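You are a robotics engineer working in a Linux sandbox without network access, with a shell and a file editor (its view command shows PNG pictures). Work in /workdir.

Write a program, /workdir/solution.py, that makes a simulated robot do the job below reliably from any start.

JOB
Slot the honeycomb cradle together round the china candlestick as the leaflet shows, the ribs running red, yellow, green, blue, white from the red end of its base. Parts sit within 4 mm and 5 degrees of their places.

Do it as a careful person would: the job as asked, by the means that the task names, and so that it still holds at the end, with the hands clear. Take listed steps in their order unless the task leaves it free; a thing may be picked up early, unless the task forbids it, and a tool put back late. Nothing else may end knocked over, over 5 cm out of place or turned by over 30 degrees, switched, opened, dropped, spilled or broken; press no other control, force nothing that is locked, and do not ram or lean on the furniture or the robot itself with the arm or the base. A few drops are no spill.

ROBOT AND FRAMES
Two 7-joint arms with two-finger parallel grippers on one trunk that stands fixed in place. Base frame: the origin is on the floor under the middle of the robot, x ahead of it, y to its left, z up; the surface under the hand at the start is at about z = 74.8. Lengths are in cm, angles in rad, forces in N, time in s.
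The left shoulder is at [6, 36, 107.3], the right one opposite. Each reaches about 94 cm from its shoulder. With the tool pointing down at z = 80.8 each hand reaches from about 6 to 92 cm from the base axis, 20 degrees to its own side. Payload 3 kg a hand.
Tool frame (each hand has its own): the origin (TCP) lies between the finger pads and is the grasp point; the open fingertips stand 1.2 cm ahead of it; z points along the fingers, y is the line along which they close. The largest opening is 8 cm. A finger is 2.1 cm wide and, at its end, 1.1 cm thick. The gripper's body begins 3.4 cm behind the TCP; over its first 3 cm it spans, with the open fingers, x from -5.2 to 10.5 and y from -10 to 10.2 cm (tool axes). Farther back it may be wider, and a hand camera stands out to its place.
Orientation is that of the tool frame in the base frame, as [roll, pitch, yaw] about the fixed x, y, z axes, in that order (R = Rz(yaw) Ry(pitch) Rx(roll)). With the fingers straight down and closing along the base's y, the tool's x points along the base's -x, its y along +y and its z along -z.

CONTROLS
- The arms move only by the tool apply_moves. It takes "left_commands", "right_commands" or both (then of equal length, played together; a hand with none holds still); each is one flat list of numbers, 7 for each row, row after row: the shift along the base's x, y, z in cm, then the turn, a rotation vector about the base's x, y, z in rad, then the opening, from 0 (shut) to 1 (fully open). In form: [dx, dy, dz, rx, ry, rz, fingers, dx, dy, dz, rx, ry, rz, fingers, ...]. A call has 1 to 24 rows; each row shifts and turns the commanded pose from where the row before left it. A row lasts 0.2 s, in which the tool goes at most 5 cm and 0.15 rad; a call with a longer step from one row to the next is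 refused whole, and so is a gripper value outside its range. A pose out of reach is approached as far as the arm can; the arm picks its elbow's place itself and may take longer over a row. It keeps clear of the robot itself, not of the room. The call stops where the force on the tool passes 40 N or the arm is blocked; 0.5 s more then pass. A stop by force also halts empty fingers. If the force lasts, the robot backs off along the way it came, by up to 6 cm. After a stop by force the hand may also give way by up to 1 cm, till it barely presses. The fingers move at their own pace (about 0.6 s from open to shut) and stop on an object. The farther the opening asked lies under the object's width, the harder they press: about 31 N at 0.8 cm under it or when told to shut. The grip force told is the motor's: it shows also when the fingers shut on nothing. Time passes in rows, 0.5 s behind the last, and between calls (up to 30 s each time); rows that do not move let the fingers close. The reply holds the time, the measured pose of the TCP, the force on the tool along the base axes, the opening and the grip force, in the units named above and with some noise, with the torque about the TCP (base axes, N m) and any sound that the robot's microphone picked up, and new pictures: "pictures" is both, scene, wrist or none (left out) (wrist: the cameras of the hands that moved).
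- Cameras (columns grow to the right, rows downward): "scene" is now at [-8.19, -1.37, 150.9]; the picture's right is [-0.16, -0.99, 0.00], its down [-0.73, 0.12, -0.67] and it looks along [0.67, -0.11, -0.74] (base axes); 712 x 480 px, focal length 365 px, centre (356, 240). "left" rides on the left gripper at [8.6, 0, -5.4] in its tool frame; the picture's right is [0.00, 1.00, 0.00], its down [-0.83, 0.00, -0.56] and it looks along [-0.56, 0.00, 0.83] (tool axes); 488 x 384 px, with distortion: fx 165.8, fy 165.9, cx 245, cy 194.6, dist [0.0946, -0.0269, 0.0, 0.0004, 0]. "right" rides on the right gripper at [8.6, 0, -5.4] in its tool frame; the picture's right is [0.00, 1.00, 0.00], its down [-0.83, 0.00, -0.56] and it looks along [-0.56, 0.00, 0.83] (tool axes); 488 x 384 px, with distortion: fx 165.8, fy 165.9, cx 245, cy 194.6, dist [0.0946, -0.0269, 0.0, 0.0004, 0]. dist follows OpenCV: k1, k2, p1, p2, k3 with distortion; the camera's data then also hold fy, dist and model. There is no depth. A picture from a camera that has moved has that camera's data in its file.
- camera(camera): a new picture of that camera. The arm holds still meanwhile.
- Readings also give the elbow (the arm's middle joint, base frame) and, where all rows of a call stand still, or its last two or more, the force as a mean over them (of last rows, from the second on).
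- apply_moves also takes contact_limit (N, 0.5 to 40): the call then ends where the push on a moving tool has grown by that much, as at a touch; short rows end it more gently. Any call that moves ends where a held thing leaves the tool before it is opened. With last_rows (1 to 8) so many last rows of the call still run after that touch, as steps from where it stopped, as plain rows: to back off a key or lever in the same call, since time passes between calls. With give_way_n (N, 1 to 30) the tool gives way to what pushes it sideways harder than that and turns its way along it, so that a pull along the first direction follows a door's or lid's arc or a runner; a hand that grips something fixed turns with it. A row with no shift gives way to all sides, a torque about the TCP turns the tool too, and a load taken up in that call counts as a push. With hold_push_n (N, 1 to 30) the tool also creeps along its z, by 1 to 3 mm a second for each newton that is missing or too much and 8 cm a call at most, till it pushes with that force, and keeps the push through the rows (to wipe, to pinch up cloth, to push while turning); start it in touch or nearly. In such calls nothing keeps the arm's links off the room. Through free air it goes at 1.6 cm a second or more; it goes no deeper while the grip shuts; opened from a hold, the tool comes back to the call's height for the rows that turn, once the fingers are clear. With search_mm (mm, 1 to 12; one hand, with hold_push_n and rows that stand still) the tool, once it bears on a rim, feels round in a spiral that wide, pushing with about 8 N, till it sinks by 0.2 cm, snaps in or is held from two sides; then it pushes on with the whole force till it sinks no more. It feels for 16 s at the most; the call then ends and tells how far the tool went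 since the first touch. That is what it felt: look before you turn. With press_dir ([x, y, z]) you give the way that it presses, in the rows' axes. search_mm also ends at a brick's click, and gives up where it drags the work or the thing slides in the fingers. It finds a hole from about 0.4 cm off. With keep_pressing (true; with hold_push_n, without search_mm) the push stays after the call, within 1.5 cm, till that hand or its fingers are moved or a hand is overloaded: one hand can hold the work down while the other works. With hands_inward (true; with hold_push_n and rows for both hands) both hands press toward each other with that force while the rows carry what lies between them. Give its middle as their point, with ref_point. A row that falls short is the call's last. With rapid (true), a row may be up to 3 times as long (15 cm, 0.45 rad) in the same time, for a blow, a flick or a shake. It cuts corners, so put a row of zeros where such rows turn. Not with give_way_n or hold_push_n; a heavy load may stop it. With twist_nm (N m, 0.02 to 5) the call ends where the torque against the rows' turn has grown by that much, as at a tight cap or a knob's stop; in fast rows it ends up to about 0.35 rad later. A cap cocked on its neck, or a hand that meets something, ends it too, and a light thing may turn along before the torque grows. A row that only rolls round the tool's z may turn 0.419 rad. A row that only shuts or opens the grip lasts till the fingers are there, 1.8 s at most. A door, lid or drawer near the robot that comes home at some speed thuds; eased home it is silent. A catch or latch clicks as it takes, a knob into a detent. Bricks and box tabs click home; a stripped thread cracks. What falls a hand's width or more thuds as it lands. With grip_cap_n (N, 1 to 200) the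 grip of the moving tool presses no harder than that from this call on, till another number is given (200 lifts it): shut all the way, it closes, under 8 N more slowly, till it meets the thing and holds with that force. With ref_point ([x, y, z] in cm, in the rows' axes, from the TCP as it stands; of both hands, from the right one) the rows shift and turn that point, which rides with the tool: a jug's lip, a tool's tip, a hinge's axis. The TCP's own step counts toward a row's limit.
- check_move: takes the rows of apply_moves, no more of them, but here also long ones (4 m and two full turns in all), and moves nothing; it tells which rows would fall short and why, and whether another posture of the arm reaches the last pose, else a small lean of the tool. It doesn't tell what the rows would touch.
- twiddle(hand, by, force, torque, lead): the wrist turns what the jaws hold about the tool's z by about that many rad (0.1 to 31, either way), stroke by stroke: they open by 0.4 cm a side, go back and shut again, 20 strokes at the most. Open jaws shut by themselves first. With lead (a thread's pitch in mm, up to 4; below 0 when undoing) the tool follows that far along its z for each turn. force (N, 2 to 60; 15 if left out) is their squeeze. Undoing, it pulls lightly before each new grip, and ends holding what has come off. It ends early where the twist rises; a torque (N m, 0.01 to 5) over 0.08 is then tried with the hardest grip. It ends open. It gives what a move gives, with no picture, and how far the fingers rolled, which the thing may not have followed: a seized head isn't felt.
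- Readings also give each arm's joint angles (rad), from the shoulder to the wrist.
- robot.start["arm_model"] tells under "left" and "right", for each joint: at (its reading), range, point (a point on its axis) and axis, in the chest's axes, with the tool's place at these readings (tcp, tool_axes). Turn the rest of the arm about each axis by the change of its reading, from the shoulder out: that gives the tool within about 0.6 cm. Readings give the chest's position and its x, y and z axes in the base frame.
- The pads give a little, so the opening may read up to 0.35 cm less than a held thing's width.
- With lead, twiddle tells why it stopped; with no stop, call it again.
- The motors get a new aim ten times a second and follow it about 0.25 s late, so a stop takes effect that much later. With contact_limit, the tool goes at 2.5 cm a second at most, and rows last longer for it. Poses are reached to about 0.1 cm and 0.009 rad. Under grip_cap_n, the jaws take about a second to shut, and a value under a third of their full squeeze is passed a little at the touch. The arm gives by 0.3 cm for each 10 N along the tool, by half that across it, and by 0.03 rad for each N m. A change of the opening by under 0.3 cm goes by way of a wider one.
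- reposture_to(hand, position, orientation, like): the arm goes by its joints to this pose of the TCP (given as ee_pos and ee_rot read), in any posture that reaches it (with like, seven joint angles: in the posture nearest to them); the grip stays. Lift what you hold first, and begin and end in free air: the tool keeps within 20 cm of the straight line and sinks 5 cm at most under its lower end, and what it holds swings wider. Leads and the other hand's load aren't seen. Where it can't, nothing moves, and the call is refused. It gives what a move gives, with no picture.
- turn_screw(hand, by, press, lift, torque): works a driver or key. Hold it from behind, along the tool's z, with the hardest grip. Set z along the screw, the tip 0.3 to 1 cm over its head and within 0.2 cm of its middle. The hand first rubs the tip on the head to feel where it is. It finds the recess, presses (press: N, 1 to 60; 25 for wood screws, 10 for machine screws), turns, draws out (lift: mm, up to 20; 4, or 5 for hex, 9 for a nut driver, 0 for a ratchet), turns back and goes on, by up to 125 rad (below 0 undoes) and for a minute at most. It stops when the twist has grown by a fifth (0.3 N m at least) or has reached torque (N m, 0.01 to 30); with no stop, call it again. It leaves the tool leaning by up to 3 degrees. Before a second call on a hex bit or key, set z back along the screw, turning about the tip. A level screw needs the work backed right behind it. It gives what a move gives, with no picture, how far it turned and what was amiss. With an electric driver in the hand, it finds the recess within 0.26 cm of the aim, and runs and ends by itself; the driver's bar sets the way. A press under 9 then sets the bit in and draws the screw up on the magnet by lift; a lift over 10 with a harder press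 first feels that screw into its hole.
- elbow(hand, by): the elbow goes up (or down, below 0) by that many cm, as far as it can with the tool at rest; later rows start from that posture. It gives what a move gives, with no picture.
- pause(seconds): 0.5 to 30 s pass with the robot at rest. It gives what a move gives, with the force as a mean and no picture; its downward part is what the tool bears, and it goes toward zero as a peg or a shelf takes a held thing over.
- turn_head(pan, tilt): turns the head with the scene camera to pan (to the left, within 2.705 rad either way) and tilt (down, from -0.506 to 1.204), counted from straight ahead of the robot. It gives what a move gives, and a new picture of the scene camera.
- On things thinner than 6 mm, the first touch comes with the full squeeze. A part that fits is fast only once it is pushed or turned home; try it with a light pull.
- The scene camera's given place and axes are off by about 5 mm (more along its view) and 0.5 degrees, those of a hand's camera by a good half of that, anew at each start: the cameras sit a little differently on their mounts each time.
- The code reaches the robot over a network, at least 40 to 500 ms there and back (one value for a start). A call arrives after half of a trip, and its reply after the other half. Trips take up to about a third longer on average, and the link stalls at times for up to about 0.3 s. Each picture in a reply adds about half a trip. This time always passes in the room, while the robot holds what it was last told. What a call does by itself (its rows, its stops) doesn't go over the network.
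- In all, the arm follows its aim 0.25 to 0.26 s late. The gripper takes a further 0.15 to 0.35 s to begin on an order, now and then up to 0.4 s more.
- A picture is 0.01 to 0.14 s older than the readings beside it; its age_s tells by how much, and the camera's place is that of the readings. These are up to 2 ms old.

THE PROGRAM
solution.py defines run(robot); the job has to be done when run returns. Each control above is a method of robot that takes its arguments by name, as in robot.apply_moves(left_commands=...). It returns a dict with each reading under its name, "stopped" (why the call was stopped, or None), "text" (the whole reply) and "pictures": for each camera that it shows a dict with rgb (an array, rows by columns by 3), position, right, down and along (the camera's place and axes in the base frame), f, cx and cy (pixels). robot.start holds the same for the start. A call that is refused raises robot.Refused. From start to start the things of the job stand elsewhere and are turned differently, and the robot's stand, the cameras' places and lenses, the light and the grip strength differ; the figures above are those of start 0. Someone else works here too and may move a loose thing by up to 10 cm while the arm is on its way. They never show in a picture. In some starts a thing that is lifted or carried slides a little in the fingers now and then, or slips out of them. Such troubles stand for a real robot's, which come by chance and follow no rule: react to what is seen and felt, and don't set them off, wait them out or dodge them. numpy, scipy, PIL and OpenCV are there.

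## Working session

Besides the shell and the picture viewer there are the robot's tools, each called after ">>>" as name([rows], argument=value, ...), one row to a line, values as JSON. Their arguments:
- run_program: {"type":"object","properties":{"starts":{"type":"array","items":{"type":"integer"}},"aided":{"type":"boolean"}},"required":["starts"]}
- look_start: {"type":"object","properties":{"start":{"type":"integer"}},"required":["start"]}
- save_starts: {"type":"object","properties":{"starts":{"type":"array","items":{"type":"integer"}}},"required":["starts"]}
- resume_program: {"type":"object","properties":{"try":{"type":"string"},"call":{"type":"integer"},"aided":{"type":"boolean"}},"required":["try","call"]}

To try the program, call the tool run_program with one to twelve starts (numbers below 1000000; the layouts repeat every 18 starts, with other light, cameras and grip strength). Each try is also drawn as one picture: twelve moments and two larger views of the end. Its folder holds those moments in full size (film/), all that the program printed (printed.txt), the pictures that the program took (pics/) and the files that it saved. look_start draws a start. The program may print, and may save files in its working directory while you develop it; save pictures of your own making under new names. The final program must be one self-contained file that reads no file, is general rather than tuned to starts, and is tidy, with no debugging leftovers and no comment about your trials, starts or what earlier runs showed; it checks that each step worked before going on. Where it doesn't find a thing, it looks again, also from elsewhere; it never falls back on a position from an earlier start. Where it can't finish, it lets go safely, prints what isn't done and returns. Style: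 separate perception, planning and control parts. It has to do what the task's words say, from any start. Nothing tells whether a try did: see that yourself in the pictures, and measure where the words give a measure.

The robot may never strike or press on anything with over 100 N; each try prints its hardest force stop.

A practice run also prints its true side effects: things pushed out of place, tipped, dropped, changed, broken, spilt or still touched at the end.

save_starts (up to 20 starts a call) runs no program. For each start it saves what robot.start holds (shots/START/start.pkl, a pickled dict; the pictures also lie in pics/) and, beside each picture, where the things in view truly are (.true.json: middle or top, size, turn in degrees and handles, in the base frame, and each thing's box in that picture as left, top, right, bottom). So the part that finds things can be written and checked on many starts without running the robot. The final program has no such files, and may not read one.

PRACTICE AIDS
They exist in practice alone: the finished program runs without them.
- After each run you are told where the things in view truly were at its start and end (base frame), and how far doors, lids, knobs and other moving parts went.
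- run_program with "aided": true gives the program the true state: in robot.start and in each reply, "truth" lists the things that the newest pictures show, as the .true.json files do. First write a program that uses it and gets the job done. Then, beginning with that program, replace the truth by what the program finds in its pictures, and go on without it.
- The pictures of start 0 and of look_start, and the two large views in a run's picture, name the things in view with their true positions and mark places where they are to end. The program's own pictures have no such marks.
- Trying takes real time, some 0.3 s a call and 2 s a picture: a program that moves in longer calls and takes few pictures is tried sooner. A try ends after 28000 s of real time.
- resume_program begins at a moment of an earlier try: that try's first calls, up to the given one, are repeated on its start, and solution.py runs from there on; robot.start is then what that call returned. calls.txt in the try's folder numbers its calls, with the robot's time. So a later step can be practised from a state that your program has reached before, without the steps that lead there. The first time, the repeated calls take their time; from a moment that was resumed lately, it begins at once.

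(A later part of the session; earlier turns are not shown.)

```bash
cd /workdir; cat src/a_head.py src/b_kit.py
```

```text
"""Slot the honeycomb cradle together round the china candlestick.

Lengths are in cm and angles in degrees unless a name says otherwise.  A pose is a 4 x 4 matrix in the
robot's base frame.  The file has five sections: geometry, the kit, perception, planning and control,
followed by the job that ties them together.
"""
import itertools
from dataclasses import dataclass, field, replace
from functools import cache

import cv2
import numpy as np
from scipy import ndimage
from scipy.interpolate import PchipInterpolator
from scipy.optimize import least_squares
from scipy.spatial.transform import Rotation

HANDS = ("left", "right")
SIDE = {"left": 1, "right": -1}
OTHER = {"left": "right", "right": "left"}


class GiveUp(Exception):
    """The job cannot be carried on."""


# ======================================================================================================
# Geometry
# ======================================================================================================

def shift(x=0.0, y=0.0, z=0.0):
    pose = np.eye(4)
    pose[:3, 3] = x, y, z
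    return pose


def turn(axis, degrees):
    pose = np.eye(4)
    pose[:3, :3] = Rotation.from_euler(axis, degrees, degrees=True).as_matrix()
    return pose


def make_pose(position, rotation):
    pose = shift(*position)
    pose[:3, :3] = rotation
    return pose


def inverse(pose):
    return make_pose(-pose[:3, :3].T @ pose[:3, 3], pose[:3, :3].T)


def apply(pose, points):
    return np.asarray(points, float) @ pose[:3, :3].T + pose[:3, 3]


def raised(pose, height):
    return shift(z=height) @ pose


def rotvec(rotation):
    return Rotation.from_matrix(rotation).as_rotvec()


def matrix(vector):
    return Rotation.from_rotvec(vector).as_matrix()


def unit(vectors):
    return vectors / np.maximum(np.linalg.norm(vectors, axis=-1, keepdims=True), 1e-9)


def heading(vector):
    return np.degrees(np.arctan2(vector[1], vector[0]))


def levelled(pose):
    return shift(*pose[:3, 3]) @ turn("z", heading(pose[:3, 0]))


def lean_of(pose):
    """How far a pose is tipped about its own x."""
    return np.degrees(np.arctan2(pose[2, 1], pose[2, 2]))


DOWN = turn("y", 180)  # fingers straight down, closing along y, the camera on the robot's side


def boxes(pose, spans):
    """Boxes given as (x0, x1, y0, y1, z0, z1) in a frame, as rows of centre, half sizes and axes."""
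    spans = np.reshape(np.asarray(spans, float), (-1, 3, 2))
    axes = np.tile(pose[:3, :3].T.ravel(), (len(spans), 1))
    return np.hstack([apply(pose, spans.mean(2)), np.diff(spans)[..., 0] / 2, axes])


def gap(first, second, far=3.0):
    """The least clearance between two sets of boxes, below zero where they overlap, at most far."""
    if not len(first) or not len(second):
        return far
    bounds = [np.einsum("ni,nij->nj", b[:, 3:6], np.abs(b[:, 6:]).reshape(-1, 3, 3)) for b in (first, second)]
    apart = np.abs(first[:, None, :3] - second[:, :3]) - bounds[0][:, None] - bounds[1]
    i, j = np.nonzero(apart.max(2) < far)
    if not len(i):
        return far
    a, b = first[i], second[j]
    axes_a, axes_b = a[:, 6:].reshape(-1, 3, 3), b[:, 6:].reshape(-1, 3, 3)
    crossed = unit(np.cross(axes_a[:, :, None], axes_b[:, None]).reshape(-1, 9, 3))
    normals = np.concatenate([axes_a, axes_b, crossed], 1)
    clear = np.abs(normals @ (a[:, :3] - b[:, :3])[..., None])
    for box, axes in ((a, axes_a), (b, axes_b)):
        clear -= np.abs(normals @ axes.transpose(0, 2, 1)) @ box[:, 3:6, None]
    clear[np.linalg.norm(normals, axis=2) < 0.5] = -np.inf
    return min(far, clear.max(1).min())


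# ======================================================================================================
# The kit: shapes of the parts and their places in the cradle
# ======================================================================================================
# The cradle's frame lies in the middle of the base's top, x from the red end to the white end, z up.
# A board's frame lies in the middle of its lower edge, x along it, y across it, z up.
# The candlestick's frame lies in the middle of its axis, x from the foot to the socket.

COLOURS = ("red", "yellow", "green", "blue", "white")
STATIONS = (-9.0, -4.5, 0.0, 4.5, 9.0)
BOARD = {"wall": (13.3, 9.2), "lower": (7.5, 5.0), "upper": (7.5, 5.2), "rail": (11.2, 3.6)}  # half length, height
WORK_AREA = 25, 95, -50, 50  # from and to along x and along y
BASE_LEVEL = 76.3  # about how high the base's top lies
BENCH_LEVEL, RACK_LEVEL, REST_LEVEL = -2.3, -1.5, 2.0  # from there: the bench, the racks' floors, the candlestick's axis
RACK_LEAN = 11.0  # how far a board can tip in its rack
LEAFLET = 42.0, 27.0  # the board's width and height
STICK_PROFILE = np.array([
    (-11.5, 2.0), (-11.2, 2.08), (-10.3, 1.65), (-9.0, 1.9), (-7.0, 2.5), (-4.8, 2.9), (-2.0, 2.5), (0.0, 2.05),
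    (2.0, 1.5), (4.0, 1.13), (6.0, 0.92), (8.3, 0.8), (9.5, 0.9), (10.5, 1.45), (11.5, 1.55)])
BOWS = dict(zip(COLOURS, (2.0, 2.95, 2.3, 1.35, 0.9)))  # radii of the ribs' cut-outs
TAPE = 5.85, 2.4  # where a rib's tapes begin, counted from its middle, and how far down they reach


def outline(kind, colour):
    """The corners of a board's face."""
    half, height = BOARD[kind]

    def notches(places, depth):
        return [(place + x, z) for place in places for x, z in
                ((-0.85, 0), (-0.55, 0.3), (-0.55, depth), (0.55, depth), (0.55, 0.3), (0.85, 0))]

    bow = [(-BOWS.get(colour, 0) * np.cos(a), BOWS.get(colour, 0) * np.sin(a)) for a in np.linspace(0, np.pi, 9)]
    bottom, top = {"wall": ([], notches(STATIONS, 7.2)), "lower": (notches((-5, 5), 2.0), bow),
                   "upper": (bow, notches((-2.8, 2.8), 0.9)), "rail": (notches(STATIONS, 1.3), [])}[kind]
    return np.array([(-half, 0), *bottom, (half, 0), (half, height), *[(-x, height - z) for x, z in top],
                     (-half, height)])


class Shape:
    """The edges of a thing, as points with directions, and the room that it fills."""

    def __init__(self, lines, bounds):
        self.bounds, points, directions = np.array(bounds, float), [], []
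        for a, b in ((np.array(a, float), np.array(b, float)) for line in lines for a, b in zip(line, line[1:])):
            count = int(np.linalg.norm(b - a) / 0.3)
            points += [a + (k + 0.5) / count * (b - a) for k in range(count)]
            directions += [unit(b - a)] * count
        self.points, self.directions = np.array(points), np.array(directions)

    def edges(self, eye):
        """Points on the edges, each with the way across the edge as seen from the eye."""
        across = np.cross(self.directions, unit(self.points - eye))
        plain = np.linalg.norm(across, axis=1) > 0.25
        return self.points[plain], unit(across[plain])

    def contains(self, points):
        return np.ones(points.shape[:-1], bool)

    def hides(self, points, eye):
        """Which of the points lie behind the thing."""
        ways = np.where(np.abs(eye - points) < 1e-6, 1e-6, eye - points)
        cuts = (self.bounds[:, None] + [[[0.02]], [[-0.02]]] - points) / ways
        enter, leave = np.maximum(cuts.min(0).max(1), 0), np.minimum(cuts.max(0).min(1), 1)
        hidden = leave > enter
        if hidden.any():
            steps = enter[hidden, None] + (leave - enter)[hidden, None] * np.arange(14) / 13
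            hidden[hidden] = self.contains(points[hidden, None] + steps[..., None] * ways[hidden, None]).any(1)
        return hidden


class BoardShape(Shape):
    def __init__(self, kind, colour):
        half, height = BOARD[kind]
        corners = outline(kind, colour)
        lines = [[(x, y, z) for x, z in (*corners, corners[0])] for y in (-0.5, 0.5)]
        lines += [[(x, -0.5, z), (x, 0.5, z)] for x, z in corners if z in (0, height)]
        for end in (-1, 1) if colour else ():
            inner, low = end * TAPE[0], height - TAPE[1]
            lines.append([(inner, -0.5, height), (inner, -0.5, low), (end * half, -0.5, low), (end * half, 0.5, low),
                          (inner, 0.5, low), (inner, 0.5, height), (inner, -0.5, height)])
        super().__init__(lines, [(-half, -0.5, 0), (half, 0.5, height)])
        above_rack = self.points[:, 2] > 1.2
        self.points, self.directions = self.points[above_rack], self.directions[above_rack]
        face = np.zeros((int(height * 50) + 1, int(half * 100) + 1), np.uint8)
        cv2.fillPoly(face, [np.int32((corners + (half, 0)) * 50)], 1)
        self.face = cv2.erode(face, np.ones((5, 5), np.uint8)) > 0

    def contains(self, points):
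        cells = ((points - self.bounds[0]) * 50).astype(int)
        return self.face[cells[..., 2], cells[..., 0]]


class StickShape(Shape):
    def __init__(self):
        self.radius = PchipInterpolator(*STICK_PROFILE.T)
        rings = [[(x, r * np.cos(a), r * np.sin(a)) for a in np.linspace(0, 2 * np.pi, 21)]
                 for x, r in STICK_PROFILE[[0, -1]]]
        super().__init__(rings, [(-11.5, -3, -3), (11.5, 3, 3)])

    def edges(self, eye):
        x = np.tile(np.arange(-11.3, 11.4, 0.2), 2)
        radius, slope = self.radius(x), self.radius(x, 1)
        cosine = (radius + slope * (eye[0] - x)) / np.hypot(*eye[1:])
        angle = np.arctan2(eye[2], eye[1]) + np.repeat((1, -1), len(x) // 2) * np.arccos(np.clip(cosine, -1, 1))
        points = np.column_stack([x, radius * np.cos(angle), radius * np.sin(angle)])[np.abs(cosine) < 1]
        across = unit(np.column_stack([-slope, np.cos(angle), np.sin(angle)]))[np.abs(cosine) < 1]
        return (np.vstack(both) for both in zip(super().edges(eye), (points, across)))

    def contains(self, points):
        return np.hypot(points[..., 1], points[..., 2]) < np.interp(points[..., 0], *STICK_PROFILE.T) - 0.12


def base_shape():
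    def rectangle(x0, x1, y0, y1, z):
        return [(x0, y0, z), (x1, y0, z), (x1, y1, z), (x0, y1, z), (x0, y0, z)]

    lines = [rectangle(-14.5, 14.5, -8.5, 8.5, 0), rectangle(-14.25, -11.75, -3.2, 3.2, 0)]
    return Shape(lines, [(-14.5, -8.5, -1.5), (14.5, 8.5, 0)])


@cache
def shape_of(kind, colour):
    return {"base": base_shape, "stick": StickShape}[kind]() if kind not in BOARD else BoardShape(kind, colour)


@dataclass(eq=False)
class Part:
    kind: str
    colour: str = ""
    pose: np.ndarray = None
    seated: bool = False

    @property
    def name(self):
        names = {"wall": "side wall", "lower": "lower rib", "upper": "upper rib", "rail": "top rail",
                 "stick": "candlestick", "base": "base"}
        return f"{self.colour} {names[self.kind]}".strip()

    @property
    def shape(self):
        return shape_of(self.kind, self.colour)

    @property
    def top(self):
        return apply(self.pose, (0, 0, self.shape.bounds[1, 2]))

    @property
    def width(self):
        """How far apart the fingers stand when they hold it."""
        return 4.05 if self.kind == "stick" else 1.0

    @property
    def sag(self):
        """How far it may swing down between the finger pads."""
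        return 25.0 if self.kind == "stick" else 6.0

    def solid(self, pose=None):
        """Boxes that enclose the part."""
        pose = self.pose if pose is None else pose
        if self.kind == "stick":
            return boxes(pose, [(a, b, -r, r, -r, r) for a, b, r in
                                ((-11.5, -8.5, 2.1), (-8.5, -1.0, 2.9), (-1.0, 3.0, 2.3), (3.0, 11.5, 1.55))])
        if self.kind == "base":
            return boxes(pose, [(-16.5, 16.5, -10.5, 10.5, BENCH_LEVEL, 0), (10.8, 13.8, -6, 6, 0, 1.5),
                                (-13.8, -10.8, -6, 6, 0, 1.5)])
        return boxes(pose, self.shape.bounds.T)


def seats(kind, colour=""):
    """The places of this kind of part in the cradle's frame."""
    if kind == "wall":
        return [shift(y=5.0), shift(y=-5.0)]
    if kind == "rail":
        return [shift(y=2.8, z=8.0), shift(y=-2.8, z=8.0)]
    if kind == "stick":
        return [shift(z=5.0)]
    return [shift(STATIONS[COLOURS.index(colour)], 0, 5.0 if kind == "upper" else 0.0) @ turn("z", 90)]


def displacements(part, error):
    """How far the middle and the two ends of a part are off when it has this pose in its seat's frame."""
    points = part.shape.bounds.mean(0) + np.outer((0, -1, 1), (part.shape.bounds[1, 0], 0, 0))
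    return apply(error, points) - points


def sits_well(part, error, leeway):
    """Whether a part that is seen at this pose in its seat's frame can be left as it is."""
    moves = displacements(part, error)
    tolerances = (0.28, 0.5, 0.75) if part.kind == "stick" else (0.4, 0.4, 0.2)
    return (np.array([*np.abs(moves[0, :2]), moves[:, 2].max()]) < np.add(tolerances, leeway)).all()


class Bench:
    """What is known of the work place."""

    def __init__(self, base):
        self.base, self.fixtures, self.vacated = base, [], []
        self.parts = [Part("wall"), Part("wall"), *(Part("lower", colour) for colour in COLOURS), Part("stick"),
                      *(Part("upper", colour) for colour in COLOURS), Part("rail"), Part("rail")]

    @property
    def cradle(self):
        return self.base.pose

    @property
    def level(self):
        return self.cradle[2, 3]

    @property
    def area(self):
        """The bench's top, from and to along x and along y."""
        return (*self.cradle[0, 3] + (-17, 44), *self.cradle[1, 3] + (-46, 46))

    @property
    def surroundings(self):
        """The same for the base and what lies close round it."""
        return (*self.cradle[0, 3] + (-24, 24), *self.cradle[1, 3] + (-28, 28))

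    def with_parts(self, parts):
        """The bench as it would be with these parts on it."""
        other = Bench(self.base)
        other.fixtures, other.parts = self.fixtures, parts
        return other

    def spot(self, ahead, left, up):
        """A point counted from the base's middle, along the robot's axes."""
        return self.cradle[:3, 3] + (ahead, left, up)

    def placed(self, without=None):
        """The things whose places are known."""
        return [part for part in (self.base, *self.parts) if part is not without and part.pose is not None]

    def blanket(self, height):
        """A box over the whole bench, for what may stand there unknown."""
        return boxes(shift(z=self.level), (*self.area, BENCH_LEVEL, height))

    def obstacles(self, without=None):
        """Boxes of all that stands on the bench.  The space beside the bench's rear part counts as taken."""
        room = boxes(shift(*self.cradle[:3, 3]), [
            (-16, 60, -43, 43, -8, BENCH_LEVEL), (2, 60, 44, 90, -8, 70), (2, 60, -90, -50, -8, 70)])
        return np.vstack([room, *self.fixtures, *(part.solid() for part in self.placed(without))])
```

```bash
cd /workdir; cat src/f_job.py
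```

```text
# ======================================================================================================
# The job
# ======================================================================================================

# Views of a hand's half of the bench: ahead of the base, outward, the camera's height, the tool's turn and tilt.
# The many different turns are what tells how the camera sits on the hand.
SURVEY = ((-2, 28, 21, 0, 22), (4, 22, 23, 0, 0), (14, 10, 24, 30, 0), (0, 0, 22, 70, 10), (-2, 26, 20, 90, 34),
          (10, 25, 23, 135, 22), (20, 28, 24, 180, 34), (17, 17, 24, 180, 22), (16, 2, 24, 170, 22), (0, 4, 20, 150, 10))


@dataclass
class Touch:
    """How a held part is let down into its seat.  Heights are counted from the seat."""
    entry: float              # where it first meets the cradle
    past_catches: float       # below this height there is nothing left for it to catch on
    home: float = 0.2         # below this height it is pushed no further
    near_enough: float = 2.4  # below this height it may be let go if it will not come lower
    limits: tuple = (6.0, 8.0, 12.0, 16.0)  # ever firmer pushes, in N
    nudges: tuple = ((0, 0), (0.25, 0), (-0.25, 0), (0, 0.25), (0, -0.25), (0.55, 0), (-0.55, 0), (1, 0), (-1, 0))


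TOUCH = {"wall": Touch(1.5, 0.2), "lower": Touch(9.2, 1.4), "upper": Touch(4.2, 2.4), "rail": Touch(2.2, 0.2),
         "stick": Touch(8.0, 1.8, 1.5, 1.8, (5.0, 7.0), tuple((-0.15, y) for y in (0, 0.13, -0.13, 0.26, -0.26))),
         "rack": Touch(1.5, 0.7, 0.5, limits=(5.0, 7.0))}


class Job:
    def __init__(self, robot):
        self.arms = Arms(robot)
        self.bench = None
        self.mounts = {}
        self.parked = set()

    # ---------------------------------------------------------------------------------- getting about

    def travel(self, hand, pose, opening=None, load=None, grasp=None):
        """Takes a hand to a pose by a clear route, and tells whether it got there."""
        widest = max(self.arms.width(hand), opening or 0.0)
        way = route(hand, self.arms.pose(hand), pose, self.bench, widest, load, grasp)
        if way is None or not self.arms.can_follow(hand, way):
            return False
        self.parked.discard(hand)
        return self.arms.move(hand, way, 4.5 if load is None else 3.0, opening)

    def park(self, hand):
        if hand in self.parked:
            return
        if not self.travel(hand, parking(hand, self.bench.cradle[1, 3]), 8.0):
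            self.arms.rise(hand, max(2.0, self.bench.level + 24 - self.arms.pose(hand)[2, 3]))
            self.arms.untwist(hand)
            if not self.travel(hand, parking(hand, self.bench.cradle[1, 3]), 8.0):
                return
        self.arms.untwist(hand)
        self.parked.add(hand)

    def park_both(self):
        for hand in HANDS:
            self.park(hand)

    def go(self, hand, pose, opening=None):
        self.park(OTHER[hand])
        return self.travel(hand, pose, opening)

    # ---------------------------------------------------------------------------------- looking

    def view(self, hand):
        return View(self.arms.picture(hand), self.arms.pose(hand), self.arms.width(hand), self.mounts.get(hand))

    def look(self, hand, point, height, yaw=None, tilt=34.0):
        """A list with one view of a point, or with none where the hand cannot get there."""
        yaw = split_yaw(hand, self.arms.pose(hand))[0] if yaw is None else yaw
        for _ in range(2):
            for pose in itertools.islice(viewpoints(hand, point, height, self.bench, yaw, tilt), 10):
                if self.go(hand, pose, 8.0):
                    return [self.view(hand)]
            self.park(hand)
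        return []

    def look_round(self, hand, ahead=0.0):
        return [view for x, y, height, yaw, tilt in SURVEY for view in
                self.look(hand, self.bench.spot(x + ahead, y * SIDE[hand], 0), height, -yaw * SIDE[hand], tilt)]

    def look_closely(self, hand, part, yaw=None):
        """Views from either side of a part."""
        across = part.pose[:3, 1] * np.sign(part.pose[:3, 1] @ (part.top - SHOULDER[hand]))
        views = self.look(hand, part.top + 4 * across, 14.0, yaw)
        short = min([0.0] + [(view.eye - part.top) @ across - 4 for view in views])
        return views + self.look(hand, part.top + (short - 4) * across, 14.0)

    def locate_base(self):
        """Finds the base with the head's camera, and then more exactly from above.  All else counts as unknown."""
        for hand in HANDS:
            x, y, z = self.arms.pose(hand)[:3, 3]
            self.arms.move(hand, [shift(min(x, 45), y, max(z, 108)) @ DOWN, parking(hand, 0.0)])
        base = find_base([View(self.arms.picture("scene"))], WORK_AREA)
        for pan, tilt in ((0.0, 0.8), (0.4, 0.9), (-0.4, 0.9), (0.0, 1.1)):
            base = base or find_base([View(self.arms.turn_head(pan, tilt))], WORK_AREA)
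        if base is None:
            raise GiveUp("the base is not to be seen")
        self.bench = unknown_bench(base)
        views = self.look("right", self.bench.spot(0, 0, 0), 27.0, 0.0)
        self.bench = unknown_bench(views and find_base(views, self.bench.surroundings) or base)

    def survey(self):
        """Finds all the parts, and how the cameras sit on the hands."""
        self.locate_base()
        bench = self.bench
        views, clouds = {hand: self.look_round(hand) for hand in reversed(HANDS)}, []
        for hand in HANDS:
            if len(views[hand]) < 5:
                raise GiveUp(f"the {hand} hand cannot get to look at the bench")
            mount, cloud = calibrate(views[hand])
            clouds.append(cloud)
            for view in views[hand]:
                view.camera = view.tool @ mount
        read_bench(bench, views)
        self.mounts = {hand: inverse(views[hand][0].tool) @ views[hand][0].camera for hand in HANDS}
        leaflet = find_leaflet(np.vstack(clouds), bench)
        bench.fixtures = [likely_leaflet(bench) if leaflet is None else leaflet]

    def search(self, part):
        """Looks for a part that is not where it was: round that place first, then all over the bench."""
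        last, part.pose = part.pose, None
        if last is not None:
            x, y, _ = last[:3, 3]
            hand = "left" if y > self.bench.cradle[1, 3] else "right"
            views = [view for dx, dy in ((-8, -7), (-8, 7), (6, 7), (6, -7), (0, 0))
                     for view in self.look(hand, np.array([x + dx, y + dy, self.bench.level]), 23.0)]
            find_parts(self.bench, views, (x - 26, x + 26, y - 26, y + 26), [part] * (len(views) > 1), remeasure)
        for ahead in (0.0, 7.0):
            if part.pose is None:
                views = [view for hand in HANDS for view in self.look_round(hand, ahead)]
                find_parts(self.bench, views, self.bench.area, [part] * (len(views) > 1), remeasure)
        if part.pose is None:
            raise GiveUp(f"the {part.name} is not to be seen standing on the bench")

    # ---------------------------------------------------------------------------------- handling

    def touch(self, part, plan):
        """How the part is let down at the plan's goal, which lies in the cradle or else lower, in a rack."""
        return TOUCH[part.kind if plan.goal[2, 3] > self.bench.level - 1.0 else "rack"]

    def choose(self, part, goals):
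        """The best transfer that an arm can follow from where it is, or None."""
        ways = transfers(part, goals, self.bench)
        shortlist = [way for hand in HANDS for way in [way for way in ways if way.hand == hand][:20]]
        for plan in sorted(shortlist, key=lambda way: way.cost):
            self.park(OTHER[plan.hand])
            there = route(plan.hand, self.arms.pose(plan.hand), plan.approach, self.bench, 8.0)
            onward = there and self.onward(part, plan)
            if onward and self.arms.can_follow(plan.hand, there + onward):
                return plan
        return None

    def onward(self, part, plan):
        """The waypoints of a transfer from the grasp on, or None."""
        hover = plan.hover(self.touch(part, plan).entry)
        way = route(plan.hand, plan.lifted, hover, self.bench, plan.opening, part, plan.grasp)
        return way and [plan.pick, plan.lifted, *way, plan.place]

    def confirm(self, part, plan):
        """Measures the part afresh and tells whether the plan, adjusted to that, still holds."""
        views = self.look_closely(plan.hand, part, split_yaw(plan.hand, plan.pick)[0])
        seen = replace(part)
        if not views or remeasure(seen, views, self.bench.placed(part)) < SURE:
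            self.search(part)
            return False
        surprise = np.linalg.norm(seen.top - part.top)
        plan.source, part.pose = seen.pose @ inverse(part.pose) @ plan.source, seen.pose
        return surprise < 0.7

    def pick_up(self, part, plan, least_support):
        """Tells whether the part hangs in the fingers.  If not, they are empty and clear."""
        arms, hand = self.arms, plan.hand
        if not self.go(hand, plan.approach, plan.opening):
            self.park(hand)
            return False
        arms.align(hand, plan.approach)
        onward = self.onward(part, plan)
        if not (onward and arms.can_follow(hand, onward)
                and support_near(part, self.view(hand), self.bench.placed(part)) > least_support):
            arms.rise(hand, 5.0)
            self.park(hand)
            return False
        if arms.feel(hand, plan.pick, 5.0, 0.5) < 0.5:
            arms.grip(hand, 0.0)
            if self.holds(hand, part) and any(arms.feel(hand, plan.lifted, limit, 0.6) < 0.8 for limit in (12.0, 20.0)):
                if self.holds(hand, part):
                    return True
            else:
                arms.feel(hand, plan.pick, 6.0)
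        arms.grip(hand, plan.opening)
        arms.rise(hand, 6.0)
        return False

    def holds(self, hand, part):
        return 0.7 < self.arms.width(hand) / part.width < 1.25

    def lower(self, hand, part, plan):
        """Lets the held part down to its goal, trying a little to the sides where it catches.  Tells if it is down."""
        arms, touch, heights = self.arms, self.touch(part, plan), {}

        def press(nudge):
            target = shift(*plan.goal[:3, :2] @ nudge) @ plan.place
            if heights:
                arms.feel(hand, raised(arms.pose(hand), 0.7), 15.0)
                arms.feel(hand, raised(target, arms.pose(hand)[2, 3] - target[2, 3]), 4.0)
            for limit in touch.limits:
                arms.feel(hand, raised(target, -0.3), limit)
                heights[nudge] = arms.pose(hand)[2, 3] - target[2, 3]
                if heights[nudge] < touch.home:
                    break
            return heights[nudge]

        if any(press(nudge) < touch.past_catches for nudge in touch.nudges):
            return True
        return press(min(heights, key=lambda nudge: heights[nudge] + np.hypot(*nudge))) < touch.near_enough

    def let_go(self, hand, part):
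        self.arms.grip(hand, self.arms.width(hand) + (0.45 if part.kind == "stick" else SLACK + 0.1))
        self.arms.rise(hand, TOUCH[part.kind].entry + 2.5)

    def set_down(self, part, plan):
        """Takes the held part to its goal and tells whether it is down there."""
        hand, hover = plan.hand, plan.hover(self.touch(part, plan).entry)
        if not (self.travel(hand, hover, None, part, plan.grasp) and self.holds(hand, part)):
            return False
        self.arms.align(hand, hover)
        if self.lower(hand, part, plan) and self.holds(hand, part):
            self.let_go(hand, part)
            return True
        self.arms.feel(hand, hover, 20.0, 0.6)
        return False

    def deliver(self, part, plan):
        """Tells whether the held part was left at its goal.  If not, it has been put back, or lost and found."""
        if self.set_down(part, plan):
            return True
        for goal in (levelled(plan.source), plan.source):
            if self.holds(plan.hand, part) and self.set_down(part, replace(plan, goal=goal)):
                return False
        if self.holds(plan.hand, part):
            raise GiveUp(f"the {part.name} can neither be set in nor be put back")
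        part.pose = self.arms.pose(plan.hand) @ inverse(plan.grasp)
        self.let_go(plan.hand, part)
        self.search(part)
        return False

    def transfer(self, part, goals):
        """Takes a part to one of the goals, by way of another place if need be.  Returns the plan that did it."""
        for attempt in range(8):
            if part.pose is None:
                self.search(part)
            targets, plan = goals, self.choose(part, goals)
            if plan is None:
                self.park_both()
                plan = self.choose(part, goals)
            if plan is None:
                targets = stepping_stones(part, goals, self.bench)
                plan = self.choose(part, targets)
            if plan is None:
                raise GiveUp(f"no hand can get at the {part.name}")
            if (self.confirm(part, plan) and self.pick_up(part, plan, 0.5 * SURE / (1 + attempt))
                    and self.deliver(part, plan)):
                self.bench.vacated.append(replace(part, pose=levelled(part.pose)))
                part.pose = min(targets, key=lambda goal: np.linalg.norm(goal[:3, 3] - plan.goal[:3, 3]))
                if targets is goals:
                    return plan
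        raise GiveUp(f"the {part.name} could not be moved")

    # ---------------------------------------------------------------------------------- putting right

    def reach_down(self, hand, poses, opening):
        """Comes down to the first of the poses that the hand can get to, and returns its number or None."""
        for number, pose in enumerate(poses):
            if reachable(hand, pose) and self.go(hand, raised(pose, 5.0), opening):
                self.arms.align(hand, raised(pose, 5.0))
                if self.arms.feel(hand, pose, 4.0, 0.6) < 0.4:
                    return number
                self.arms.rise(hand, 6.0)
        return None

    def push(self, hand, strokes, limit):
        """Makes one of the strokes, each a start and an end, with the fingers shut."""
        number = self.reach_down(hand, [start for start, _ in strokes], 0.0)
        if number is not None:
            start, end = strokes[number]
            self.arms.feel(hand, end, limit, 0.2)
            self.arms.move(hand, [start], 1.0)
            self.arms.rise(hand, 6.0)

    def reseat(self, part, plan, error):
        """Grips a board as it stands, lifts it free of what it has caught on and lets it down again."""
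        arms, hand = self.arms, plan.hand
        pick = part.pose @ error @ inverse(part.pose) @ plan.place
        if self.reach_down(hand, [pick], part.width + SLACK + 0.2) is not None:
            arms.grip(hand, 0.0)
            arms.feel(hand, raised(pick, 0.8), 15.0)
            arms.feel(hand, raised(plan.place, displacements(part, error)[:, 2].max() + 0.8), 8.0)
            self.lower(hand, part, plan)
            self.let_go(hand, part)

    def correct(self, part, plan, error, attempt):
        """Shoves the candlestick along, presses down a board that only stands a little high, or sets it in again."""
        moves = displacements(part, error)
        if part.kind == "stick":
            self.push(plan.hand, stick_shoves(part.pose, error[0, 3]), 7.0)
        elif np.abs(moves[0, :2]).max() < 0.4 and moves[:, 2].max() < 0.8 and attempt % 2 == 0:
            high_end = apply(part.pose, part.shape.bounds[moves[1:, 2].argmax()] * (1, 0, 0))
            self.push(plan.hand, tamping_strokes(plan.hand, part, high_end, self.bench), 16.0)
        else:
            self.reseat(part, plan, error)

    # ---------------------------------------------------------------------------------- the leaflet's steps

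    def free_rails(self):
        """Stands a rail elsewhere if the growing cradle would shut it in."""
        for rail in [part for part in self.bench.parts if part.kind == "rail" and part.pose is not None]:
            if shut_in(rail, rail.pose, self.bench):
                spots = [spot for spot in standing_spots(rail, self.bench) if not shut_in(rail, spot, self.bench)]
                if spots:
                    hand = self.transfer(rail, spots).hand
                    if remeasure(rail, self.look_closely(hand, rail), self.bench.placed(rail)) < SURE:
                        self.search(rail)

    def inspect(self, hand, part):
        """A part's pose in its seat's frame, or None if neither hand's camera shows it there."""
        for watcher in (hand, OTHER[hand]):
            error = seat_error(part, self.look_closely(watcher, part), self.bench.placed(part))
            if error is not None:
                return error
        return None

    def fit(self, part):
        """Sets a part into the cradle and makes sure that it sits there."""
        taken = [other.pose for other in self.bench.parts if other.seated and other.kind == part.kind]
        places = [self.bench.cradle @ seat for seat in seats(part.kind, part.colour)]
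        places = [place for place in places if not any(np.allclose(place, pose) for pose in taken)]
        plan = None
        for attempt in range(7):
            plan = plan or self.transfer(part, sorted(places, key=lambda place: -place[0, 3]))
            error = self.inspect(plan.hand, part)
            if error is None:
                plan = None
                self.search(part)
            elif sits_well(part, error, 0.05 * min(attempt, 3)):
                part.seated = True
                return
            else:
                self.correct(part, plan, error, attempt)
        raise GiveUp(f"the {part.name} does not sit in its place")

    def assemble(self):
        self.survey()
        self.free_rails()
        for kind in ("wall", "lower", "stick", "upper", "rail"):
            parts = [part for part in self.bench.parts if part.kind == kind]
            if kind in ("wall", "rail"):
                parts.sort(key=lambda part: np.inf if part.pose is None else part.pose[0, 3])
            for part in parts:
                self.fit(part)

    def finish(self):
        """Sets down whatever a hand still holds, and takes both hands away."""
        for hand in HANDS if self.bench else ():
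            if self.arms.opening[hand] == 0 and self.arms.width(hand) > 0.5:
                self.arms.feel(hand, raised(self.arms.pose(hand), -25.0), 4.0, 0.6)
                self.arms.grip(hand, self.arms.width(hand) + SLACK)
                self.arms.rise(hand, 12.0)
            self.park(hand)


def run(robot):
    job = Job(robot)
    try:
        job.assemble()
        print("The cradle stands round the candlestick.")
    except (GiveUp, robot.Refused) as trouble:
        parts = job.bench.parts if job.bench else []
        print(f"Stopped: {trouble}.  Not in place:", ", ".join(p.name for p in parts if not p.seated) or "all parts")
    job.finish()
```

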